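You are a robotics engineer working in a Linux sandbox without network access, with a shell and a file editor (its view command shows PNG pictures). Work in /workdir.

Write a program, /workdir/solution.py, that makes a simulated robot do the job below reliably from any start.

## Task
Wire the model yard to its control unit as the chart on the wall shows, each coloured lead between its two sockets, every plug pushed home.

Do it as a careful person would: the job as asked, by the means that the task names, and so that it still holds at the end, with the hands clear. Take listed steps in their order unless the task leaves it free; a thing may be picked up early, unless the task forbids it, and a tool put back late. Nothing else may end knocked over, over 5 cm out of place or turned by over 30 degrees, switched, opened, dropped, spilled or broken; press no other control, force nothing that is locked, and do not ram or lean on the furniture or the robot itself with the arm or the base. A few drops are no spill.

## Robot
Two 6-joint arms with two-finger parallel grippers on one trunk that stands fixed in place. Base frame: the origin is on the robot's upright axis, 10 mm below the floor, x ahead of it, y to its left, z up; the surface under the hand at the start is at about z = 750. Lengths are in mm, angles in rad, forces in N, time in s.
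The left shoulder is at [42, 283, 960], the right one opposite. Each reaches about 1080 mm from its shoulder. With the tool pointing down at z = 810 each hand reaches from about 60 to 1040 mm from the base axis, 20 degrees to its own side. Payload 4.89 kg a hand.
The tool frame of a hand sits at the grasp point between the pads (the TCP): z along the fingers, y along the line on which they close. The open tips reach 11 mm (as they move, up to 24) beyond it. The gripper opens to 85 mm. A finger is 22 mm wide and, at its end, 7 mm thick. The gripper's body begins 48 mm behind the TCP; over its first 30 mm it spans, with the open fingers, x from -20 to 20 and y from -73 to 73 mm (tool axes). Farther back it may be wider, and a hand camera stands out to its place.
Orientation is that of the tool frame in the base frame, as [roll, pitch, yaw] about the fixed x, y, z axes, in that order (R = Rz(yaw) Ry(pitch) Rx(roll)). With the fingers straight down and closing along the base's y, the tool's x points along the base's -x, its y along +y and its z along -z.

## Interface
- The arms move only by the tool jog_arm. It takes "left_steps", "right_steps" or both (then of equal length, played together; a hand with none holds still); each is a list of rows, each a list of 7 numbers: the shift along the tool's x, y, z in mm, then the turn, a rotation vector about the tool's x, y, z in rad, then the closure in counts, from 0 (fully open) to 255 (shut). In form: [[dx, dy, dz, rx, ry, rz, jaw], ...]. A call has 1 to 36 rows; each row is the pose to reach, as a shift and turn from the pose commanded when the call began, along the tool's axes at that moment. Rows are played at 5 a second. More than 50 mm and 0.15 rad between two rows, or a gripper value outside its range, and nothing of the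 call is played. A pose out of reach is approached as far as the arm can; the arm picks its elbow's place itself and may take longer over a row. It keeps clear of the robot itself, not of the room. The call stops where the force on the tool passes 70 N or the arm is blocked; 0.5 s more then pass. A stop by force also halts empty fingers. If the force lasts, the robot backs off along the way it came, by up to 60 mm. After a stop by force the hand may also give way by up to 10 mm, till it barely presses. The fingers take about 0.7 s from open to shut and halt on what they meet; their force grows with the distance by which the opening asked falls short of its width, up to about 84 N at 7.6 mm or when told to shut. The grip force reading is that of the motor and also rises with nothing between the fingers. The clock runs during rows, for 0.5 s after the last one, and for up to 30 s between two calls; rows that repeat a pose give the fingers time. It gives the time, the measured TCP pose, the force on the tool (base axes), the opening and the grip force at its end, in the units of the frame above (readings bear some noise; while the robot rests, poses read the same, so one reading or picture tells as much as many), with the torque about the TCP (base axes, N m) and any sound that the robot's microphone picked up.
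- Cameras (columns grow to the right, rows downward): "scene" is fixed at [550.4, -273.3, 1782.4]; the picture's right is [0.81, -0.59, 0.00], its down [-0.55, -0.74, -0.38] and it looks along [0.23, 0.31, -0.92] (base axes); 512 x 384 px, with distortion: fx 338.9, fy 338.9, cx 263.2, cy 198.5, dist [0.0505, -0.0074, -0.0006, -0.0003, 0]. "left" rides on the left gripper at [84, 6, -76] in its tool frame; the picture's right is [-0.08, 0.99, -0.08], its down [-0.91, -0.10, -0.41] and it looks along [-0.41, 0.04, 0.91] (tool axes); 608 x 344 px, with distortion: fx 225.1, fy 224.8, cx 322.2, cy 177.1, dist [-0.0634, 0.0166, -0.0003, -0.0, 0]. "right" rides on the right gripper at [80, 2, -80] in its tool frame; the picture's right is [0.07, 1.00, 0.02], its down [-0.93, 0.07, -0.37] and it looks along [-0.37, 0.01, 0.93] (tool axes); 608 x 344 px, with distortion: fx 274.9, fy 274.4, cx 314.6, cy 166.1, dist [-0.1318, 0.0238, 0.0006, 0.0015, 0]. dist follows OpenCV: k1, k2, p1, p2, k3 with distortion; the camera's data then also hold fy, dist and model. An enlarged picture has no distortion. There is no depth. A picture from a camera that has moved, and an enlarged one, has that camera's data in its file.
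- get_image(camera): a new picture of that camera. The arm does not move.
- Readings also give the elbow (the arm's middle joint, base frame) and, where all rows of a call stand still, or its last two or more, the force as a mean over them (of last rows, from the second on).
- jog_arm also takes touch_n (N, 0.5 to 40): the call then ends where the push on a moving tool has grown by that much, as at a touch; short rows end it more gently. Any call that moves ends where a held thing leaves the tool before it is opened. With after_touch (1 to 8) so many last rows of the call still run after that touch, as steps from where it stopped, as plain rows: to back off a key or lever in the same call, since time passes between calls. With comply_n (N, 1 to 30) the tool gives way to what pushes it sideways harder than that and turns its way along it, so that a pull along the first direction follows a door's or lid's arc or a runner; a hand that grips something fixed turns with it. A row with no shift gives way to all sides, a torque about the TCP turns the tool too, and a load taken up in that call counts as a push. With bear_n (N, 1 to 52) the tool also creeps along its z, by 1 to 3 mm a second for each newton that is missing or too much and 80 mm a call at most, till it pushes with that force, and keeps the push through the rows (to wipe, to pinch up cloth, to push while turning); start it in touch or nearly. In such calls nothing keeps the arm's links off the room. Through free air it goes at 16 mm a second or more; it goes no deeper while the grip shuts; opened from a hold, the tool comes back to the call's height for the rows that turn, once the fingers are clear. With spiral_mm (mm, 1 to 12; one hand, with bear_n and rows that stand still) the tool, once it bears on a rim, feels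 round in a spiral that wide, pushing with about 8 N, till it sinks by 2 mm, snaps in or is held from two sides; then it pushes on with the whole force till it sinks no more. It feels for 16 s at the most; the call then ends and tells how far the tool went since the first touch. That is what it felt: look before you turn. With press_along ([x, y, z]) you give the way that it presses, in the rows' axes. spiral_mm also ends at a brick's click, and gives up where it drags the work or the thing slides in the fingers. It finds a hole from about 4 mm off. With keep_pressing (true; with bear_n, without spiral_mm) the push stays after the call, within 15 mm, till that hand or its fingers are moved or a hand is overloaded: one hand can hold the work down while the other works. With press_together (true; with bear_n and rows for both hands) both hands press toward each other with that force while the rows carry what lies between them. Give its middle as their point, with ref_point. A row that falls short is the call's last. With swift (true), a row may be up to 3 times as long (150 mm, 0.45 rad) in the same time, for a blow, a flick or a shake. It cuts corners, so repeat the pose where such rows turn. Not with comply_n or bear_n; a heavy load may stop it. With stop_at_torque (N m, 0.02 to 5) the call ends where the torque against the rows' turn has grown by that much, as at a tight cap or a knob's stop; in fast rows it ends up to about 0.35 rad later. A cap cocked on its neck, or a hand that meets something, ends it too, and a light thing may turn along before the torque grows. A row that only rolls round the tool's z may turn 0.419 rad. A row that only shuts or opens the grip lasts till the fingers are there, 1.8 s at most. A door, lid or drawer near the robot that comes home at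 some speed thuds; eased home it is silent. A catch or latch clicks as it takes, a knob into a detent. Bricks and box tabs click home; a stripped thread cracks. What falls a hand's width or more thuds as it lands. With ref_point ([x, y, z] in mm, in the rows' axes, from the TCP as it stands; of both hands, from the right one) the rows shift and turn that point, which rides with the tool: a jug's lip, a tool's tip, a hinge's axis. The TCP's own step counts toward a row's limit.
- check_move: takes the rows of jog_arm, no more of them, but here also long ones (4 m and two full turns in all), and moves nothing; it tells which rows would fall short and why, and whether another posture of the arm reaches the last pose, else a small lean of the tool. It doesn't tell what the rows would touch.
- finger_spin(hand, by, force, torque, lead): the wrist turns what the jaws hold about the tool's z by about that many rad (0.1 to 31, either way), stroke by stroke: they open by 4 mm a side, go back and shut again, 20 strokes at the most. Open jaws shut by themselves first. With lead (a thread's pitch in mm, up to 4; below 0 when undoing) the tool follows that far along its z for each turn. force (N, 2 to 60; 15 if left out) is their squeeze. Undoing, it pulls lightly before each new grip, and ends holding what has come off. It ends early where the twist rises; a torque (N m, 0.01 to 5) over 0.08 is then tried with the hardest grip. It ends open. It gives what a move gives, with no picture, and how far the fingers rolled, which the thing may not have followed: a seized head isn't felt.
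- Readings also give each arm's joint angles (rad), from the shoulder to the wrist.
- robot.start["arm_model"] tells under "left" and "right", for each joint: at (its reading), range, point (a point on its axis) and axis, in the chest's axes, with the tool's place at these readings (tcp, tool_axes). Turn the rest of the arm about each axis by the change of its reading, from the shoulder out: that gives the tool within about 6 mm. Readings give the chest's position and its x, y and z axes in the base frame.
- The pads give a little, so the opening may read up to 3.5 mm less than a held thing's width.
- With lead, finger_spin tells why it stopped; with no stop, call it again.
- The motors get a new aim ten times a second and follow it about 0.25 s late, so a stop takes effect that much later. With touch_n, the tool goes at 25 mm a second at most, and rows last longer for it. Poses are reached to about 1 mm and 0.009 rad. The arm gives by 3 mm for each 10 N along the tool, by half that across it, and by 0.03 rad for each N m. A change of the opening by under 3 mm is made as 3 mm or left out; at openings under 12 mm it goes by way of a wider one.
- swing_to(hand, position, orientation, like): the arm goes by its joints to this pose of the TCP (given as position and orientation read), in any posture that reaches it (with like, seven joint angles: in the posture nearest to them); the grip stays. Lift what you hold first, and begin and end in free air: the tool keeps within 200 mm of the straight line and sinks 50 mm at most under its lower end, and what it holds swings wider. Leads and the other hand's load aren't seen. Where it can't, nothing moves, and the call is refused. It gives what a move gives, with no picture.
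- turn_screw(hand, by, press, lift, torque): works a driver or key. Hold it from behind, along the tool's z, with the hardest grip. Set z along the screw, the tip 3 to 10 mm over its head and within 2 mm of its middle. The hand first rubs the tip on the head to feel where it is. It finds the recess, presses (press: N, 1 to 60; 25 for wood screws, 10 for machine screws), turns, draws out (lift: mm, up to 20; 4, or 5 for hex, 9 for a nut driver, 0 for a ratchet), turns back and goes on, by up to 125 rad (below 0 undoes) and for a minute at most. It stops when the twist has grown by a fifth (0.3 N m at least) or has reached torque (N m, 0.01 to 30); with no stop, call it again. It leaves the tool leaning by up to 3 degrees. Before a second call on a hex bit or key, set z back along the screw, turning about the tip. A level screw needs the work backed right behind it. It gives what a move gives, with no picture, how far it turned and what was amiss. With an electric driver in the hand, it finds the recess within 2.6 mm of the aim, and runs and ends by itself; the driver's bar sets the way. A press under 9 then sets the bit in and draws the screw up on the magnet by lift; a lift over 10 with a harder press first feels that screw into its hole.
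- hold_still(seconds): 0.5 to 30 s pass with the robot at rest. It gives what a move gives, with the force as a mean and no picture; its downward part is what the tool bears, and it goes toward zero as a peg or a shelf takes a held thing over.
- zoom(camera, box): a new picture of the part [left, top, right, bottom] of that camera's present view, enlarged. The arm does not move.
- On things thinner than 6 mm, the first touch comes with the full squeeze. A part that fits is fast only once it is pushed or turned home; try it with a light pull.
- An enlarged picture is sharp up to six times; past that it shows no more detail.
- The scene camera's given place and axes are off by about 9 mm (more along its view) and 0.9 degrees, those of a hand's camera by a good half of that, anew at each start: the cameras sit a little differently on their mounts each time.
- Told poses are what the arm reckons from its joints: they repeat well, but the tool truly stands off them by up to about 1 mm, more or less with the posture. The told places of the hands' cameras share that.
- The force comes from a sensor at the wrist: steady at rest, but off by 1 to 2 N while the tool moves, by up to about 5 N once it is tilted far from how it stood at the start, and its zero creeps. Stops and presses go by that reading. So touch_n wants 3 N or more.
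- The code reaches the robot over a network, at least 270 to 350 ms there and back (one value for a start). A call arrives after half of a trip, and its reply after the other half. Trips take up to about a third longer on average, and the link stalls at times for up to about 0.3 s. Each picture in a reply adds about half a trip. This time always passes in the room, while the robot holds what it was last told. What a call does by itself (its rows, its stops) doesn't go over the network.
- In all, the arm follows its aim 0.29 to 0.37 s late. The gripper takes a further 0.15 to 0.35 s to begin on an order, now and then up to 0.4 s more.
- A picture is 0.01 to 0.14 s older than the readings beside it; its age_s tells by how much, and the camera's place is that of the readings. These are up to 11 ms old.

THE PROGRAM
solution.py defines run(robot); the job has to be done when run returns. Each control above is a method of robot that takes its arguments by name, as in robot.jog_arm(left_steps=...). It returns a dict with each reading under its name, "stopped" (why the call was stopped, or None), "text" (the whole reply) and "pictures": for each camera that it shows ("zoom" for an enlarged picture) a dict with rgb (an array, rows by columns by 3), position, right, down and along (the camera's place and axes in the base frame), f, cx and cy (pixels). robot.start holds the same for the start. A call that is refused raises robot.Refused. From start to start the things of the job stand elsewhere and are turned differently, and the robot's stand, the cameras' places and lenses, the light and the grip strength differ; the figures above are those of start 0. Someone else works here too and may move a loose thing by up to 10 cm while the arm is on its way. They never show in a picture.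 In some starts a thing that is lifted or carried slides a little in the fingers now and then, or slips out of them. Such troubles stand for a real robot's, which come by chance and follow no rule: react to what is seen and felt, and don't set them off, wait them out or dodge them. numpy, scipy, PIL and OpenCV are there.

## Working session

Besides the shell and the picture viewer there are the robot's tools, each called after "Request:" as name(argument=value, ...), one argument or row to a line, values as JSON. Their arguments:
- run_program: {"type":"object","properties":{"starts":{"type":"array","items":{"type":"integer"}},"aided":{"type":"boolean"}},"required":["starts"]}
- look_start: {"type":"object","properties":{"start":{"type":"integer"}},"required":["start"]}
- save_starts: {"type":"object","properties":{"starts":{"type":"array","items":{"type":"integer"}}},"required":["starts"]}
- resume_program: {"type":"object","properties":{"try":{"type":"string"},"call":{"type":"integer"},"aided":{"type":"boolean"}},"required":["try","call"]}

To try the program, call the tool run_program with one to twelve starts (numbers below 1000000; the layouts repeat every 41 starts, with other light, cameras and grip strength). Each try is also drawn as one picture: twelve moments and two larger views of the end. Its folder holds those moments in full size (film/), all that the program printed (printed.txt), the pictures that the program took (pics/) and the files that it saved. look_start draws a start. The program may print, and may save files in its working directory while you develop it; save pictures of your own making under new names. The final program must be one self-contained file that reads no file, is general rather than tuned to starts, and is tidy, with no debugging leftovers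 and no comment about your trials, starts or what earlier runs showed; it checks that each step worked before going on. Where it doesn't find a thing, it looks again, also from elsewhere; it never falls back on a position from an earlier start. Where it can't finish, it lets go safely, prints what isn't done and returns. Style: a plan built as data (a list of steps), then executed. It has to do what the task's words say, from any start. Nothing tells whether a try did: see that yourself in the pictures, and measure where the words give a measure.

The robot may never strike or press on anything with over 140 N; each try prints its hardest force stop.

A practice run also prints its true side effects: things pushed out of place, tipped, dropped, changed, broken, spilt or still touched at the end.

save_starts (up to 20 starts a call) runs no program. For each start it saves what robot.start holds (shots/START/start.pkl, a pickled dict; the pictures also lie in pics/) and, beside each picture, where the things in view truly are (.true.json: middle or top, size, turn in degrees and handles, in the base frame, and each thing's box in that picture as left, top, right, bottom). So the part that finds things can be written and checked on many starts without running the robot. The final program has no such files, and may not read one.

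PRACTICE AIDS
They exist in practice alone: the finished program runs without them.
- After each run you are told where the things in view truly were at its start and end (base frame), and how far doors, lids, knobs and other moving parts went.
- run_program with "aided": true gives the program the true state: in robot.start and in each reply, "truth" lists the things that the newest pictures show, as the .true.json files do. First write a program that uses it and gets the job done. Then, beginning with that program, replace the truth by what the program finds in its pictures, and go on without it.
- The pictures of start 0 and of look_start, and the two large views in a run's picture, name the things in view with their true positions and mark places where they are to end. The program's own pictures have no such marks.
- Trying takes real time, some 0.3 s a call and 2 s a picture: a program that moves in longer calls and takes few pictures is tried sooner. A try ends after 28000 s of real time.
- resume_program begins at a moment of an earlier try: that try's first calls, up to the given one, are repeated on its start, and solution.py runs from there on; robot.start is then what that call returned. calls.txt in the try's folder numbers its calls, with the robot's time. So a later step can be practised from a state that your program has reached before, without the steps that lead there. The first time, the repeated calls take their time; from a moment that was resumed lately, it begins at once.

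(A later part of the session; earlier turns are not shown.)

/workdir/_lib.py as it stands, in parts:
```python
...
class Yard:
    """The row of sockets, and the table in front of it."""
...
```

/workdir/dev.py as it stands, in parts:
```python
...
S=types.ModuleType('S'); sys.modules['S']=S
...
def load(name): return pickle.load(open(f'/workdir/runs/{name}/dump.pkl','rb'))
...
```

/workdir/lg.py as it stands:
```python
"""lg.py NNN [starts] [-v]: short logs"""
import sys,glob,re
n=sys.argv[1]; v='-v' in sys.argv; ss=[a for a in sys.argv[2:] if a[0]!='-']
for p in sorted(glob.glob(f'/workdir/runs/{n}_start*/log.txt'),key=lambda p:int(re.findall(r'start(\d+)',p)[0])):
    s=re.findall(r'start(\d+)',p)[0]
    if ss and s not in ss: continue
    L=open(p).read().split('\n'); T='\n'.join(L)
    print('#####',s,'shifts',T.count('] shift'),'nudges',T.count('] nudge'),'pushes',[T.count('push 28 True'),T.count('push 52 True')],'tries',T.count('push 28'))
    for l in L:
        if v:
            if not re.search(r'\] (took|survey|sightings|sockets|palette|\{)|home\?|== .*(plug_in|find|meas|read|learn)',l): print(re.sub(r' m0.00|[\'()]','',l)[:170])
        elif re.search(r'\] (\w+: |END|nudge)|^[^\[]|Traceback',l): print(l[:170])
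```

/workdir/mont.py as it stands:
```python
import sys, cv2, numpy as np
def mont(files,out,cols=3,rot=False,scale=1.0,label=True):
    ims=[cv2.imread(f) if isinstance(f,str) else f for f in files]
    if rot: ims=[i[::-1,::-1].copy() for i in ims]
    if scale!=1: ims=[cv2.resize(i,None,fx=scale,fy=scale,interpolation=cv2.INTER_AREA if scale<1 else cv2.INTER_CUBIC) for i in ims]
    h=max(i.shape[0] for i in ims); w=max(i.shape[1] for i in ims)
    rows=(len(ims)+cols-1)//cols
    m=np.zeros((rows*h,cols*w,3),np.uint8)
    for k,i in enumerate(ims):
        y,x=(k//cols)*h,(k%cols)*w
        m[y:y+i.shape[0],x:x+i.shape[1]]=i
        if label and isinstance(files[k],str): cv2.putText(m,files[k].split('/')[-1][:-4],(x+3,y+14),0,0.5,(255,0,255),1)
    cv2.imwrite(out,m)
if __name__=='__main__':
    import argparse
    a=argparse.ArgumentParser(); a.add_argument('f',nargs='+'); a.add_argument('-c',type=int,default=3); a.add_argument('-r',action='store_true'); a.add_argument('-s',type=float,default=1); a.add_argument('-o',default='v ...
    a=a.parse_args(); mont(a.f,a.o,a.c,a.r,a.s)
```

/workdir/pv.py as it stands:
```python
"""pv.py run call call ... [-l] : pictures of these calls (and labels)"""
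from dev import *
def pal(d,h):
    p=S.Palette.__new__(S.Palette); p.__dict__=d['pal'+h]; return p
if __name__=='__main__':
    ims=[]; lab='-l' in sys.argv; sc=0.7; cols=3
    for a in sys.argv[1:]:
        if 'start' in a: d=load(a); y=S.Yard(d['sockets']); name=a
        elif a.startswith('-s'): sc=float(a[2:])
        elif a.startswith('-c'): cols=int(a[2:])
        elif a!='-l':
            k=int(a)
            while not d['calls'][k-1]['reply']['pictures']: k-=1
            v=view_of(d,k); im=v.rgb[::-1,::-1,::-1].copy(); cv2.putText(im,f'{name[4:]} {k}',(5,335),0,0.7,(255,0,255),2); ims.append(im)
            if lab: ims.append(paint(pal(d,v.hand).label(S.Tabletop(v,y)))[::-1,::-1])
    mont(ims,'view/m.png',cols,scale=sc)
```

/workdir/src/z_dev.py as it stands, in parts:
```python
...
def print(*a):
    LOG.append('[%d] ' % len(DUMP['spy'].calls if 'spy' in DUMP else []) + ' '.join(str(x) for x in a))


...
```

Request:
run_program(
  starts=[1,2,3,4,5,6,7,8,9,10,11,41],
  aided=true,
)

```text
start 1: the program ran to its end; ended at 487 s after 260 calls; force stops 0; side effects: none; picture: runs/010_start1/film.png
truly, at the start (base frame, mm): green lead middle [472.0, 231.0, 749.0]; green plug middle [584.0, 218.0, 752.0], turned -111.0 degrees; green plug middle [564.0, 166.0, 752.0], turned -111.0 degrees; red lead middle [629.0, 226.0, 752.0]; red plug middle [736.0, 193.0, 752.0], turned -122.0 degrees; red plug middle [706.0, 146.0, 752.0], turned -122.0 degrees; yellow lead middle [553.0, 48.0, 749.0]; yellow plug middle [664.0, 59.0, 752.0], turned -97.0 degrees; yellow plug middle [658.0, 3.0, 752.0], turned -98.0 degrees; blue lead middle [552.0, -38.0, 749.0]; blue plug middle [666.0, -44.0, 752.0], turned -109.0 degrees; blue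 plug middle [647.0, -97.0, 752.0], turned -109.0 degrees; orange lead middle [489.0, -222.0, 749.0]; orange plug middle [585.0, -165.0, 752.0], turned -74.0 degrees; orange plug middle [601.0, -219.0, 752.0], turned -74.0 degrees; white lead middle [579.0, -353.0, 749.0]
truly, at the end (base frame, mm): green lead middle [360.0, 293.0, 751.0]; green plug middle [422.0, 208.0, 752.0], turned 55.0 degrees; green plug middle [450.0, 224.0, 752.0], turned 37.0 degrees; red lead middle [632.0, 231.0, 750.0]; red plug middle [736.0, 193.0, 752.0], turned -122.0 degrees; red plug middle [706.0, 146.0, 752.0], turned -125.0 degrees; yellow lead middle [643.0, -155.0, 772.0]; yellow plug middle [739.0, -49.0, 790.0], turned -91.0 degrees; yellow plug middle [737.0, -263.0, 789.0], turned -91.0 degrees; blue lead middle [379.0, 63.0, 750.0]; blue plug middle [496.0, 88.0, 752.0], turned -78.0 degrees; blue plug middle [409.0, 161.0, 752.0], turned -21.0 degrees; orange lead middle [635.0, -226.0, 769.0]; orange plug middle [736.0, -144.0, 790.0], turned -91.0 degrees; orange plug middle [736.0, -311.0, 790.0], turned -91.0 degrees; white lead middle [485.0, -402.0, 751.0]

start 2: the program ran to its end; ended at 881 s after 419 calls; force stops 0; side effects: none; picture: runs/010_start2/film.png
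truly, at the start (base frame, mm): green lead middle [742.0, 218.0, 748.0]; green plug middle [841.0, 163.0, 752.0], turned -133.0 degrees; green plug middle [803.0, 122.0, 752.0], turned -133.0 degrees; red lead middle [660.0, 48.0, 749.0]; red plug middle [765.0, 7.0, 752.0], turned -126.0 degrees; red plug middle [732.0, -39.0, 752.0], turned -127.0 degrees; yellow lead middle [738.0, -55.0, 748.0]; yellow plug middle [841.0, -102.0, 752.0], turned -129.0 degrees; yellow plug middle [805.0, -146.0, 752.0], turned -129.0 degrees; blue lead middle [686.0, -277.0, 748.0]; blue plug middle [786.0, -225.0, 752.0], turned -77.0 degrees; blue plug middle [799.0, -280.0, 752.0], turned -77.0 degrees; orange lead middle [586.0, -315.0, 749.0]; orange plug middle [695.0, -284.0, 752.0], turned -84.0 degrees; orange plug middle [695.0, -325.0, 752.0], turned -82.0 degrees; white lead middle [593.0, -418.0, 764.0]
truly, at the end (base frame, mm): green lead middle [591.0, 230.0, 749.0]; green plug middle [695.0, 196.0, 752.0], turned -119.0 degrees; green plug middle [681.0, 163.0, 752.0], turned -109.0 degrees; red lead middle [873.0, 14.0, 772.0]; red plug middle [862.0, -126.0, 789.0], turned -105.0 degrees; red plug middle [914.0, 86.0, 790.0], turned -105.0 degrees; yellow lead middle [475.0, -502.0, 751.0]; yellow plug middle [515.0, -575.0, 752.0], turned -179.0 degrees; yellow plug middle [542.0, -604.0, 754.0], turned -136.0 degrees; blue lead middle [508.0, -189.0, 748.0]; blue plug middle [608.0, -105.0, 752.0], turned -62.0 degrees; blue plug middle [614.0, -207.0, 752.0], turned -73.0 degrees; orange lead middle [540.0, -423.0, 750.0]; orange plug middle [621.0, -394.0, 752.0], turned -100.0 degrees; orange plug middle [604.0, -334.0, 752.0], turned -19.0 degrees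; white lead middle [486.0, 36.0, 749.0]

start 3: the program ran to its end; ended at 914 s after 455 calls; force stops 0; side effects: none; picture: runs/010_start3/film.png
truly, at the start (base frame, mm): green lead middle [628.0, 298.0, 740.0]; green plug middle [741.0, 313.0, 743.0], turned -97.0 degrees; green plug middle [734.0, 257.0, 743.0], turned -97.0 degrees; red lead middle [677.0, 138.0, 740.0]; red plug middle [764.0, 164.0, 743.0], turned -59.0 degrees; red plug middle [792.0, 116.0, 743.0], turned -59.0 degrees; yellow lead middle [612.0, 87.0, 740.0]; yellow plug middle [723.0, 111.0, 743.0], turned -92.0 degrees; yellow plug middle [721.0, 55.0, 743.0], turned -92.0 degrees; blue lead middle [664.0, -84.0, 740.0]; blue plug middle [766.0, -39.0, 743.0], turned -76.0 degrees; blue plug middle [779.0, -93.0, 743.0], turned -76.0 degrees; orange lead middle [566.0, -170.0, 740.0]; orange plug middle [669.0, -123.0, 743.0], turned -80.0 degrees; orange plug middle [679.0, -179.0, 743.0], turned -80.0 degrees; white lead middle [561.0, -339.0, 740.0]
truly, at the end (base frame, mm): green lead middle [701.0, -156.0, 766.0]; green plug middle [792.0, -221.0, 782.0], turned -92.0 degrees; green plug middle [796.0, -96.0, 783.0], turned -92.0 degrees; red lead middle [723.0, 185.0, 761.0]; red plug middle [812.0, 278.0, 782.0], turned -92.0 degrees; red plug middle [803.0, 54.0, 782.0], turned -93.0 degrees; yellow lead middle [718.0, -162.0, 771.0]; yellow plug middle [790.0, -270.0, 783.0], turned -93.0 degrees; yellow plug middle [799.0, -46.0, 782.0], turned -91.0 degrees; blue lead middle [707.0, 186.0, 762.0]; blue plug middle [810.0, 228.0, 782.0], turned -92.0 degrees; blue plug middle [805.0, 103.0, 782.0], turned -92.0 degrees; orange lead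 middle [691.0, -230.0, 760.0]; orange plug middle [795.0, -146.0, 782.0], turned -92.0 degrees; orange plug middle [788.0, -320.0, 782.0], turned -93.0 degrees; white lead middle [373.0, -351.0, 744.0]

start 4: the program ran to its end; ended at 1311 s after 612 calls; force stops 0; side effects: none; picture: runs/010_start4/film.png
truly, at the start (base frame, mm): green lead middle [786.0, 172.0, 740.0]; green plug middle [886.0, 120.0, 743.0], turned -132.0 degrees; green plug middle [849.0, 78.0, 743.0], turned -132.0 degrees; red lead middle [653.0, -45.0, 740.0]; red plug middle [757.0, -2.0, 743.0], turned -82.0 degrees; red plug middle [765.0, -57.0, 743.0], turned -82.0 degrees; yellow lead middle [700.0, -158.0, 740.0]; yellow plug middle [813.0, -145.0, 743.0], turned -94.0 degrees; yellow plug middle [803.0, -197.0, 743.0], turned -99.0 degrees; blue lead middle [665.0, -291.0, 745.0]; blue plug middle [769.0, -264.0, 746.0], turned 115.0 degrees; blue plug middle [766.0, -288.0, 745.0], turned 77.0 degrees; orange lead middle [713.0, -308.0, 740.0]; orange plug middle [825.0, -324.0, 743.0], turned -113.0 degrees; orange plug middle [802.0, -375.0, 743.0], turned -113.0 degrees; white lead middle [619.0, -429.0, 740.0]
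truly, at the end (base frame, mm): green lead middle [625.0, 209.0, 740.0]; green plug middle [733.0, 197.0, 743.0], turned -120.0 degrees; green plug middle [715.0, 131.0, 743.0], turned -107.0 degrees; red lead middle [826.0, -22.0, 760.0]; red plug middle [946.0, 56.0, 780.0], turned -105.0 degrees; red plug middle [887.0, -150.0, 780.0], turned -106.0 degrees; yellow lead middle [598.0, -404.0, 759.0]; yellow plug middle [633.0, -296.0, 743.0], turned 178.0 degrees; yellow plug middle [581.0, -316.0, 743.0], turned -53.0 degrees; blue lead middle [816.0, -20.0, 762.0]; blue plug middle [900.0, -104.0, 780.0], turned 76.0 degrees; blue plug middle [934.0, 10.0, 781.0], turned 75.0 degrees; orange lead middle [728.0, -307.0, 754.0]; orange plug middle [731.0, -412.0, 746.0], turned -147.0 degrees; orange plug middle [838.0, -335.0, 780.0], turned -103.0 degrees; white lead middle [469.0, -503.0, 741.0]

start 5: the program ran to its end; ended at 702 s after 349 calls; force stops 0; side effects: yellow lead b was dropped, not set down; picture: runs/010_start5/film.png
truly, at the start (base frame, mm): green lead middle [588.0, 307.0, 749.0]; green plug middle [696.0, 276.0, 752.0], turned -121.0 degrees; green plug middle [667.0, 228.0, 752.0], turned -121.0 degrees; red lead middle [648.0, 165.0, 749.0]; red plug middle [756.0, 196.0, 752.0], turned -88.0 degrees; red plug middle [757.0, 140.0, 752.0], turned -88.0 degrees; yellow lead middle [643.0, -18.0, 749.0]; yellow plug middle [705.0, 76.0, 752.0], turned -48.0 degrees; yellow plug middle [743.0, 34.0, 752.0], turned -48.0 degrees; blue lead middle [603.0, -147.0, 749.0]; blue plug middle [671.0, -58.0, 752.0], turned -52.0 degrees; blue plug middle [705.0, -102.0, 752.0], turned -52.0 degrees; orange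 lead middle [587.0, -272.0, 749.0]; orange plug middle [684.0, -216.0, 752.0], turned -74.0 degrees; orange plug middle [700.0, -270.0, 752.0], turned -74.0 degrees; white lead middle [678.0, -349.0, 749.0]
truly, at the end (base frame, mm): green lead middle [421.0, 238.0, 749.0]; green plug middle [515.0, 280.0, 752.0], turned -89.0 degrees; green plug middle [541.0, 219.0, 752.0], turned -84.0 degrees; red lead middle [705.0, 135.0, 778.0]; red plug middle [792.0, 34.0, 789.0], turned -85.0 degrees; red plug middle [781.0, 245.0, 789.0], turned -85.0 degrees; yellow lead middle [667.0, -139.0, 764.0]; yellow plug middle [799.0, -60.0, 788.0], turned -84.0 degrees; yellow plug middle [704.0, -266.0, 756.0], turned -101.0 degrees; blue lead middle [407.0, 15.0, 749.0]; blue plug middle [499.0, 63.0, 752.0], turned -87.0 degrees; blue plug middle [527.0, 1.0, 752.0], turned -79.0 degrees; orange lead middle [716.0, -245.0, 768.0]; orange plug middle [807.0, -153.0, 789.0], turned -85.0 degrees; orange plug middle [825.0, -316.0, 789.0], turned -86.0 degrees; white lead middle [458.0, -437.0, 750.0]

start 6: the program ran to its end; ended at 931 s after 469 calls; force stops 0; side effects: none; picture: runs/010_start6/film.png
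truly, at the start (base frame, mm): green lead middle [711.0, 338.0, 741.0]; green plug middle [826.0, 347.0, 743.0], turned -101.0 degrees; green plug middle [813.0, 303.0, 743.0], turned -94.0 degrees; red lead middle [705.0, 257.0, 741.0]; red plug middle [805.0, 223.0, 743.0], turned -129.0 degrees; red plug middle [784.0, 168.0, 743.0], turned -125.0 degrees; yellow lead middle [631.0, 11.0, 740.0]; yellow plug middle [742.0, 24.0, 743.0], turned -98.0 degrees; yellow plug middle [735.0, -31.0, 743.0], turned -98.0 degrees; blue lead middle [696.0, -92.0, 740.0]; blue plug middle [808.0, -84.0, 743.0], turned -101.0 degrees; blue plug middle [798.0, -139.0, 743.0], turned -101.0 degrees; orange lead middle [599.0, -91.0, 741.0]; orange plug middle [711.0, -99.0, 743.0], turned -109.0 degrees; orange plug middle [693.0, -153.0, 743.0], turned -108.0 degrees; white lead middle [643.0, -395.0, 740.0]
truly, at the end (base frame, mm): green lead middle [724.0, -174.0, 764.0]; green plug middle [828.0, -229.0, 780.0], turned 88.0 degrees; green plug middle [828.0, -110.0, 780.0], turned 88.0 degrees; red lead middle [519.0, -368.0, 741.0]; red plug middle [412.0, -278.0, 743.0], turned 31.0 degrees; red plug middle [636.0, -276.0, 743.0], turned -49.0 degrees; yellow lead middle [734.0, -169.0, 766.0]; yellow plug middle [827.0, -277.0, 780.0], turned 88.0 degrees; yellow plug middle [830.0, -62.0, 780.0], turned 89.0 degrees; blue lead middle [735.0, 153.0, 761.0]; blue plug middle [842.0, 201.0, 780.0], turned -92.0 degrees; blue plug middle [834.0, 82.0, 780.0], turned -92.0 degrees; orange lead middle [725.0, -239.0, 759.0]; orange plug middle [827.0, -157.0, 780.0], turned -91.0 degrees; orange plug middle [825.0, -325.0, 780.0], turned -92.0 degrees; white lead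 middle [400.0, -340.0, 743.0]

start 7: the program ran to its end; ended at 1216 s after 609 calls; force stops 0; side effects: none; picture: runs/010_start7/film.png
truly, at the start (base frame, mm): green lead middle [579.0, 314.0, 738.0]; green plug middle [689.0, 287.0, 741.0], turned -118.0 degrees; green plug middle [662.0, 237.0, 741.0], turned -118.0 degrees; red lead middle [633.0, 189.0, 737.0]; red plug middle [740.0, 233.0, 741.0], turned -89.0 degrees; red plug middle [741.0, 177.0, 741.0], turned -89.0 degrees; yellow lead middle [628.0, 24.0, 739.0]; yellow plug middle [726.0, 79.0, 741.0], turned -75.0 degrees; yellow plug middle [742.0, 25.0, 741.0], turned -75.0 degrees; blue lead middle [624.0, -41.0, 738.0]; blue plug middle [727.0, -89.0, 741.0], turned -129.0 degrees; blue plug middle [691.0, -132.0, 741.0], turned -129.0 degrees; orange lead middle [528.0, -229.0, 738.0]; orange plug middle [611.0, -152.0, 741.0], turned -61.0 degrees; orange plug middle [638.0, -201.0, 741.0], turned -61.0 degrees; white lead middle [581.0, -386.0, 738.0]
truly, at the end (base frame, mm): green lead middle [665.0, -161.0, 760.0]; green plug middle [771.0, -105.0, 780.0], turned -93.0 degrees; green plug middle [767.0, -227.0, 779.0], turned -93.0 degrees; red lead middle [690.0, 152.0, 757.0]; red plug middle [789.0, 260.0, 779.0], turned -92.0 degrees; red plug middle [777.0, 41.0, 779.0], turned -93.0 degrees; yellow lead middle [704.0, -166.0, 768.0]; yellow plug middle [773.0, -57.0, 779.0], turned -91.0 degrees; yellow plug middle [765.0, -276.0, 779.0], turned 2.0 degrees; blue lead middle [678.0, 155.0, 759.0]; blue plug middle [787.0, 212.0, 779.0], turned -93.0 degrees; blue plug middle [780.0, 90.0, 779.0], turned -93.0 degrees; orange lead middle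 [666.0, -243.0, 758.0]; orange plug middle [769.0, -154.0, 779.0], turned -91.0 degrees; orange plug middle [763.0, -325.0, 779.0], turned -93.0 degrees; white lead middle [719.0, 40.0, 767.0]

start 8: the program ran to its end; ended at 1169 s after 548 calls; force stops 0; side effects: none; picture: runs/010_start8/film.png
truly, at the start (base frame, mm): green lead middle [597.0, 263.0, 743.0]; green plug middle [708.0, 283.0, 746.0], turned -94.0 degrees; green plug middle [704.0, 227.0, 746.0], turned -94.0 degrees; red lead middle [628.0, 147.0, 743.0]; red plug middle [741.0, 151.0, 746.0], turned -103.0 degrees; red plug middle [728.0, 96.0, 746.0], turned -103.0 degrees; yellow lead middle [639.0, -55.0, 743.0]; yellow plug middle [736.0, 2.0, 746.0], turned -74.0 degrees; yellow plug middle [752.0, -52.0, 746.0], turned -74.0 degrees; blue lead middle [628.0, -147.0, 743.0]; blue plug middle [734.0, -109.0, 746.0], turned -85.0 degrees; blue plug middle [739.0, -164.0, 746.0], turned -85.0 degrees; orange lead middle [566.0, -171.0, 744.0]; orange plug middle [668.0, -124.0, 746.0], turned -80.0 degrees; orange plug middle [678.0, -179.0, 746.0], turned -80.0 degrees; white lead middle [670.0, -304.0, 743.0]
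truly, at the end (base frame, mm): green lead middle [729.0, -188.0, 766.0]; green plug middle [827.0, -118.0, 784.0], turned -59.0 degrees; green plug middle [840.0, -235.0, 784.0], turned -86.0 degrees; red lead middle [719.0, 126.0, 763.0]; red plug middle [808.0, 236.0, 783.0], turned -85.0 degrees; red plug middle [818.0, 24.0, 783.0], turned -87.0 degrees; yellow lead middle [740.0, -184.0, 763.0]; yellow plug middle [824.0, -71.0, 783.0], turned -86.0 degrees; yellow plug middle [843.0, -283.0, 784.0], turned -87.0 degrees; blue lead middle [724.0, 116.0, 767.0]; blue plug middle [815.0, 71.0, 783.0], turned -86.0 degrees; blue plug middle [812.0, 189.0, 783.0], turned -85.0 degrees; orange lead middle [736.0, -252.0, 770.0]; orange plug middle [830.0, -165.0, 784.0], turned -87.0 degrees; orange plug middle [846.0, -330.0, 783.0], turned -86.0 degrees; white lead middle [735.0, 59.0, 769.0]

start 9: the program ran to its end; ended at 603 s after 300 calls; force stops 0; side effects: none; picture: runs/010_start9/film.png
truly, at the start (base frame, mm): green lead middle [631.0, 67.0, 751.0]; green plug middle [728.0, 124.0, 754.0], turned -74.0 degrees; green plug middle [744.0, 70.0, 754.0], turned -74.0 degrees; red lead middle [723.0, -36.0, 752.0]; red plug middle [826.0, 10.0, 754.0], turned -81.0 degrees; red plug middle [836.0, -46.0, 754.0], turned -80.0 degrees; yellow lead middle [663.0, -76.0, 751.0]; yellow plug middle [772.0, -98.0, 755.0], turned -117.0 degrees; yellow plug middle [748.0, -151.0, 754.0], turned -117.0 degrees; blue lead middle [700.0, -179.0, 751.0]; blue plug middle [812.0, -189.0, 754.0], turned -110.0 degrees; blue plug middle [793.0, -242.0, 754.0], turned -110.0 degrees; orange lead middle [631.0, -335.0, 751.0]; orange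 plug middle [734.0, -292.0, 754.0], turned -81.0 degrees; orange plug middle [743.0, -347.0, 754.0], turned -81.0 degrees; white lead middle [541.0, -344.0, 752.0]
truly, at the end (base frame, mm): green lead middle [540.0, 201.0, 751.0]; green plug middle [615.0, 157.0, 754.0], turned -148.0 degrees; green plug middle [638.0, 129.0, 754.0], turned -111.0 degrees; red lead middle [719.0, -68.0, 768.0]; red plug middle [813.0, -14.0, 756.0], turned -152.0 degrees; red plug middle [825.0, -50.0, 754.0], turned -106.0 degrees; yellow lead middle [721.0, -299.0, 774.0]; yellow plug middle [835.0, -214.0, 791.0], turned -102.0 degrees; yellow plug middle [795.0, -422.0, 791.0], turned -102.0 degrees; blue lead middle [514.0, -11.0, 752.0]; blue plug middle [624.0, 12.0, 755.0], turned -92.0 degrees; blue plug middle [582.0, 51.0, 754.0], turned -33.0 degrees; orange lead middle [701.0, -367.0, 770.0]; orange plug middle [815.0, -306.0, 791.0], turned -102.0 degrees; orange plug middle [785.0, -468.0, 791.0], turned -102.0 degrees; white lead middle [481.0, -492.0, 753.0]

start 10: the program ran to its end; ended at 858 s after 418 calls; force stops 0; side effects: none; picture: runs/010_start10/film.png
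truly, at the start (base frame, mm): green lead middle [753.0, 162.0, 737.0]; green plug middle [854.0, 211.0, 740.0], turned -79.0 degrees; green plug middle [865.0, 156.0, 740.0], turned -79.0 degrees; red lead middle [640.0, 71.0, 737.0]; red plug middle [741.0, 20.0, 740.0], turned -131.0 degrees; red plug middle [704.0, -22.0, 740.0], turned -131.0 degrees; yellow lead middle [700.0, -87.0, 737.0]; yellow plug middle [812.0, -91.0, 740.0], turned -107.0 degrees; yellow plug middle [796.0, -145.0, 740.0], turned -107.0 degrees; blue lead middle [612.0, -135.0, 737.0]; blue plug middle [724.0, -143.0, 740.0], turned -109.0 degrees; blue plug middle [706.0, -196.0, 740.0], turned -109.0 degrees; orange lead middle [594.0, -241.0, 737.0]; orange plug middle [701.0, -274.0, 740.0], turned -122.0 degrees; orange plug middle [671.0, -322.0, 740.0], turned -122.0 degrees; white lead middle [487.0, -310.0, 737.0]
truly, at the end (base frame, mm): green lead middle [546.0, 234.0, 737.0]; green plug middle [643.0, 206.0, 740.0], turned -129.0 degrees; green plug middle [638.0, 158.0, 740.0], turned -115.0 degrees; red lead middle [774.0, 15.0, 757.0]; red plug middle [890.0, 97.0, 777.0], turned -100.0 degrees; red plug middle [844.0, -107.0, 776.0], turned -101.0 degrees; yellow lead middle [513.0, -222.0, 738.0]; yellow plug middle [615.0, -165.0, 740.0], turned -75.0 degrees; yellow plug middle [619.0, -221.0, 741.0], turned -68.0 degrees; blue lead middle [777.0, 15.0, 760.0]; blue plug middle [853.0, -61.0, 777.0], turned -101.0 degrees; blue plug middle [881.0, 52.0, 777.0], turned -101.0 degrees; orange lead middle [713.0, -357.0, 761.0]; orange plug middle [783.0, -450.0, 778.0], turned -101.0 degrees; orange plug middle [809.0, -289.0, 776.0], turned -100.0 degrees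; white lead middle [671.0, -127.0, 750.0]

start 11: the program ran to its end; ended at 1054 s after 505 calls; force stops 0; side effects: none; picture: runs/010_start11/film.png
truly, at the start (base frame, mm): green lead middle [683.0, 214.0, 735.0]; green plug middle [794.0, 191.0, 738.0], turned -116.0 degrees; green plug middle [769.0, 140.0, 738.0], turned -116.0 degrees; red lead middle [609.0, -20.0, 735.0]; red plug middle [704.0, 42.0, 738.0], turned -71.0 degrees; red plug middle [722.0, -11.0, 738.0], turned -71.0 degrees; yellow lead middle [592.0, -109.0, 735.0]; yellow plug middle [704.0, -76.0, 738.0], turned -84.0 degrees; yellow plug middle [699.0, -130.0, 738.0], turned -88.0 degrees; blue lead middle [612.0, -197.0, 735.0]; blue plug middle [725.0, -179.0, 738.0], turned -93.0 degrees; blue plug middle [718.0, -234.0, 738.0], turned -99.0 degrees; orange lead middle [652.0, -290.0, 735.0]; orange plug middle [757.0, -334.0, 738.0], turned -127.0 degrees; orange plug middle [723.0, -379.0, 738.0], turned -127.0 degrees; white lead middle [497.0, -421.0, 735.0]
truly, at the end (base frame, mm): green lead middle [679.0, -278.0, 755.0]; green plug middle [794.0, -235.0, 777.0], turned -101.0 degrees; green plug middle [771.0, -357.0, 777.0], turned -101.0 degrees; red lead middle [752.0, 40.0, 756.0]; red plug middle [865.0, 132.0, 777.0], turned -101.0 degrees; red plug middle [822.0, -88.0, 777.0], turned -102.0 degrees; yellow lead middle [707.0, -281.0, 769.0]; yellow plug middle [761.0, -405.0, 777.0], turned -102.0 degrees; yellow plug middle [803.0, -186.0, 776.0], turned -101.0 degrees; blue lead middle [741.0, 45.0, 757.0]; blue plug middle [855.0, 83.0, 777.0], turned -101.0 degrees; blue plug middle [831.0, -39.0, 777.0], turned -101.0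 degrees; orange lead middle [669.0, -350.0, 756.0]; orange plug middle [784.0, -283.0, 777.0], turned -101.0 degrees; orange plug middle [752.0, -454.0, 777.0], turned -101.0 degrees; white lead middle [731.0, -42.0, 761.0]

start 41: the program ran to its end; ended at 1004 s after 485 calls; force stops 1, the hardest at 84 N; side effects: none; picture: runs/010_start41/film.png
truly, at the start (base frame, mm): green lead middle [583.0, 282.0, 752.0]; green plug middle [695.0, 267.0, 756.0], turned -112.0 degrees; green plug middle [675.0, 215.0, 756.0], turned -112.0 degrees; red lead middle [594.0, 66.0, 752.0]; red plug middle [692.0, 124.0, 756.0], turned -74.0 degrees; red plug middle [708.0, 71.0, 756.0], turned -74.0 degrees; yellow lead middle [633.0, -16.0, 752.0]; yellow plug middle [749.0, 35.0, 756.0], turned -71.0 degrees; yellow plug middle [734.0, -39.0, 756.0], turned -80.0 degrees; blue lead middle [710.0, -89.0, 752.0]; blue plug middle [821.0, -68.0, 756.0], turned -94.0 degrees; blue plug middle [818.0, -125.0, 756.0], turned -96.0 degrees; orange lead middle [650.0, -241.0, 752.0]; orange plug middle [751.0, -188.0, 756.0], turned -77.0 degrees; orange plug middle [764.0, -243.0, 756.0], turned -77.0 degrees; white lead middle [629.0, -368.0, 752.0]
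truly, at the end (base frame, mm): green lead middle [771.0, -176.0, 775.0]; green plug middle [866.0, -98.0, 795.0], turned -82.0 degrees; green plug middle [885.0, -222.0, 795.0], turned -82.0 degrees; red lead middle [736.0, 148.0, 773.0]; red plug middle [812.0, 272.0, 795.0], turned -81.0 degrees; red plug middle [845.0, 50.0, 794.0], turned -82.0 degrees; yellow lead middle [783.0, -174.0, 776.0]; yellow plug middle [859.0, -49.0, 795.0], turned -81.0 degrees; yellow plug middle [892.0, -271.0, 795.0], turned -82.0 degrees; blue lead middle [724.0, 147.0, 774.0]; blue plug middle [819.0, 223.0, 795.0], turned -81.0 degrees; blue plug middle [838.0, 99.0, 795.0], turned -82.0 degrees; orange lead middle [787.0, -249.0, 773.0]; orange plug middle [874.0, -148.0, 795.0], turned -81.0 degrees; orange plug middle [899.0, -321.0, 795.0], turned -82.0 degrees; white lead middle [756.0, 78.0, 784.0]
```

```bash
cd /workdir; python lg.py 010
```

```text
##### 1 shifts 7 nudges 0 pushes [4, 0] tries 4
[140] set_aside: the fingers shut on 2.0 mm
[156] set_aside: the fingers shut on 1.7 mm
[240] set_aside: the fingers shut on 1.3 mm
[247] set_aside: the green cord lies free nowhere
[253] set_aside: the green cord lies free nowhere
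[259] set_aside: the green cord lies free nowhere
[260] END 486.6 4 False Counter({None: 256, 'snap': 4})
##### 2 shifts 9 nudges 0 pushes [2, 0] tries 16
[67] set_aside: the fingers shut on 0.8 mm
[93] set_aside: the white cord is not where it was
[157] plug_in: the fingers came down on something
[271] plug_in: the red plug did not go in
[401] plug_in: the orange plug did not go in
[416] fetch: the fingers shut on 2.0 mm
[419] END 881.1 2 False Counter({None: 416, 'snap': 2, 'thud': 1})
##### 3 shifts 9 nudges 0 pushes [10, 0] tries 14
[336] fetch: the fingers shut on 0.9 mm
[346] fetch: the white cord is not where it was
[352] fetch: the white cord lies free nowhere
[442] fetch: the white cord lies free nowhere
[448] fetch: the white cord lies free nowhere
[454] fetch: the white cord lies free nowhere
[455] END 913.6 10 False Counter({None: 444, 'snap': 10, 'thud': 1})
##### 4 shifts 9 nudges 0 pushes [0, 5] tries 33
[261] plug_in: the orange plug did not go in
[350] plug_in: the orange plug did not go in
[454] plug_in: the orange plug did not go in
[593] plug_in: the yellow plug did not go in
[602] fetch: the yellow cord is not where it was
[611] fetch: the yellow cord is not where it was
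[612] END 1310.4 5 False Counter({None: 607, 'snap': 5})
##### 5 shifts 5 nudges 3 pushes [5, 0] tries 12
[116] nudge orange right o143 s-201 a-52 m0.00 [-60.   0.   0.]
[197] nudge red left o243 s225 a-3 m0.00 [-35.   0.   0.]
[208] nudge red left o274 s230 a-1 m0.00 [30.311 17.5    0.   ]
[348] plug_in: the yellow plug did not go in
[349] Traceback (most recent call last):
  File "solution.py", line 1244, in run
    main(spy)
    ~~~~^^^^^
  File "solution.py", line 1214, in main
    steps = job.plan()
  File "solution.py", line 1180, in plan
    order = sorted(filter(self.open_sockets, self.wiring), key=lambda lead: (
        self.failures[lead] // 3, self.is_loose(lead), abs(self.side_of(lead) - self.lane(lead))))
  File "solution.py", line 1181, in <lambda>
    self.failures[lead] // 3, self.is_loose(lead), abs(self.side_of(lead) - self.lane(lead))))
                                                       ~~~~~~~~~~~~^^^^^^
  File "solution.py", line 848, in side_of
    points = self.layout().points[colour]
             ~~~~~~~~~~~^^
  File "solution.py", line 835, in layout
    self.surveyed = self.eyes.survey(self.seated)
                    ~~~~~~~~~~~~~~~~^^^^^^^^^^^^^
  File "solution.py", line 770, in survey
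    self.travel({hand: self.viewpoint(hand, self.yard.point(aim, 210 * side, 0), 400, slant)
    ~~~~~~~~~~~^^^^^^^^^^^^^^^^^^^^^^^^^^^^^^^^^^^^^^^^^^^^^^^^^^^^^^^^^^^^^^^^^^^^^^^^^^^^^
                 for hand, side in HANDS.items()}, SHUT)
                 ^^^^^^^^^^^^^^^^^^^^^^^^^^^^^^^^^^^^^^^
  File "solution.py", line 691, in travel
    raise Trouble("an arm was stopped on its way")
<run_path>.Trouble: an arm was stopped on its way
##### 6 shifts 11 nudges 0 pushes [8, 0] tries 15
[88] fetch: the fingers shut on 0.8 mm
[123] fetch: the fingers shut on 0.8 mm
[133] set_aside: the red cord is not where it was
[241] plug_in: the orange plug did not go in
[461] fetch: the lead slipped out of the fingers
[468] fetch: the white cord lies free nowhere
[469] END 930.5 8 False Counter({None: 459, 'snap': 8, 'thud': 2})
##### 7 shifts 10 nudges 4 pushes [2, 12] tries 15
[154] set_aside: the fingers came down on something
[213] nudge red left o250 s179 a24 m0.00 [-17.5   -30.311   0.   ]
[277] nudge yellow left o329 s140 a46 m0.00 [60.  0.  0.]
[478] nudge white left o117 s54 a-71 m0.00 [-60.   0.   0.]
[484] plug_in: the fingers shut on 1.3 mm
[498] plug_in: the fingers shut on 0.0 mm
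[508] nudge white left o286 s176 a6 m0.00 [85.  0.  0.]
[552] inspect: the fingers shut on 0.0 mm
[609] END 1215.8 12 True Counter({None: 592, 'snap': 14, 'pop, thud': 1, 'thud': 1, 'pop': 1})
##### 8 shifts 10 nudges 4 pushes [10, 2] tries 15
[167] fetch: the orange cord is not where it was
[200] nudge blue left o246 s229 a-71 m0.00 [ 17.5   -30.311   0.   ]
[231] fetch: the orange cord is not where it was
[255] plug_in: no orange plug lies free
[277] nudge yellow right o211 s-89 a-55 m0.00 [-30.     51.962   0.   ]
[377] nudge white right o286 s-102 a61 m0.00 [73.612 42.5    0.   ]
[463] nudge green right o215 s-90 a-88 m0.00 [-17.5    30.311   0.   ]
[548] END 1168.4 12 True Counter({None: 536, 'snap': 12})
##### 9 shifts 5 nudges 2 pushes [4, 0] tries 4
[97] nudge orange right o118 s-166 a-17 m0.00 [-35.   0.   0.]
[108] nudge orange right o142 s-164 a-36 m0.00 [-35.   0.   0.]
[186] fetch: the red cord is not where it was
[263] fetch: the red cord is not where it was
[272] set_aside: the red cord is not where it was
[281] set_aside: the red cord is not where it was
[290] set_aside: the red cord is not where it was
[299] set_aside: the red cord is not where it was
[300] END 603.2 4 False Counter({None: 296, 'snap': 4})
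##### 10 shifts 8 nudges 5 pushes [7, 0] tries 7
[136] fetch: other leads lie in the orange lead's place
[190] nudge orange right o83 s-84 a-25 m0.00 [-30.     51.962   0.   ]
[292] nudge yellow right o253 s-73 a54 m0.00 [-17.5   -30.311   0.   ]
[303] nudge yellow right o264 s-104 a45 m0.00 [ -0. -35.   0.]
[317] plug_in: no yellow plug lies free
[332] fetch: the fingers shut on 1.6 mm
[346] fetch: the fingers shut on 1.6 mm
[393] nudge white right o257 s-72 a82 m0.00 [ 30.    -51.962   0.   ]
[398] plug_in: the fingers shut on 1.6 mm
[409] nudge white right o256 s-70 a83 m0.00 [35.  0.  0.]
[415] plug_in: the fingers shut on 2.0 mm
[418] END 857.6 7 False Counter({None: 411, 'snap': 7})
##### 11 shifts 11 nudges 0 pushes [12, 0] tries 12
[236] fetch: the yellow cord is not where it was
[245] fetch: the yellow cord is not where it was
[260] fetch: the fingers shut on 2.0 mm
[438] fetch: the fingers shut on 2.0 mm
[505] END 1053.9 12 True Counter({None: 493, 'snap': 12})
##### 41 shifts 10 nudges 0 pushes [12, 0] tries 12
[338] plug_in: the fingers came down on something
[348] fetch: the white cord is not where it was
[380] plug_in: the fingers came down on something
[485] END 1004.1 12 True Counter({None: 473, 'snap': 12})
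```

```bash
cd /workdir && python pv.py 010_start1 136 236 010_start2 63 010_start3 332 010_start6 84 119 010_start10 328 010_start11 256 434 -s0.65; python - <<'E'
from dev import *
for s in (1,2,6,10,11,41):
    d=load(f'010_start{s}'); y=S.Yard(d['sockets']); o=[]
    for i,c in enumerate(d['calls']):
        for h in S.HANDS:
            st=c['kw'].get(h+'_steps')
            if st and len(st)==2 and st[0][6]==255 and np.abs(st[0][:6]).max()<1e-6 and c['reply'][h+'_grip_width']<8:
                r=c['reply']; o.append('%d%s:%.1f z%.1f F%.0f'%(i+1,h[0],r[h+'_grip_width'],r[h+'_position'][2]-y.table-24.2,r[h+'_ft_force'][2]))
        if 'force' in str(c['reply'].get('stopped')) and 'asked' not in c['reply']['stopped']: print(i+1,c['reply']['stopped'])
    print(s,' '.join(o))
E
```

```text
1 66r:2.3 z0.1 F1 121r:2.3 z0.0 F1 140l:2.0 z0.4 F0 156l:1.7 z0.9 F0 170l:2.3 z0.0 F0 189r:2.3 z0.4 F0 240l:1.3 z1.1 F-0
2 67r:0.8 z-0.4 F0 80r:2.8 z-0.1 F1 107r:2.4 z0.4 F0 126l:2.4 z0.3 F0 144r:2.4 z0.2 F1 170r:2.8 z0.0 F1 308r:2.4 z0.3 F0 326r:2.4 z0.3 F0 416l:2.0 z0.2 F-0
6 69l:2.4 z0.8 F0 88l:0.8 z-0.0 F1 104l:2.8 z0.4 F0 123r:0.8 z1.0 F0 146l:2.8 z0.2 F1 166r:2.8 z0.1 F1 256r:2.8 z0.8 F1 306l:2.8 z0.4 F0 357l:2.4 z-0.1 F0 404l:2.8 z0.1 F0 458r:2.4 z0.8 F1
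10 68r:2.8 z1.0 F2 85l:2.8 z0.4 F1 151r:3.2 z0.2 F4 196r:2.8 z0.6 F0 236l:2.8 z0.4 F0 285r:3.2 z0.9 F-0 298r:2.4 z0.5 F0 310r:2.8 z1.6 F-1 332r:1.6 z0.6 F0 346r:1.6 z0.5 F-0 360r:2.8 z0.4 F0 398r:1.6 z0.3 F2 415r:2.0 z0.4 F-1
11 67r:2.9 z1.1 F0 86r:2.9 z0.3 F0 148r:3.3 z-0.0 F0 167l:2.9 z1.3 F0 223r:2.9 z1.1 F0 260r:2.0 z1.0 F-0 277l:3.3 z0.1 F-0 330l:3.3 z0.4 F-0 383r:3.3 z0.2 F-0 438r:2.0 z0.2 F0 455r:2.4 z0.1 F-0
462 stopped in row 8 (left hand): the force on the tool passed its limit at 84 N (the readings are from after the stop); the commanded pose is now the measured one
41 68r:3.5 z0.4 F0 127r:3.5 z0.3 F1 144l:2.9 z0.6 F-0 201r:3.3 z1.1 F1 220r:3.5 z0.2 F1 270l:3.3 z0.9 F0 325r:3.5 z0.1 F1 360l:3.3 z-0.3 F-0 394l:3.5 z-0.1 F-0 445l:3.5 z0.5 F-0
```

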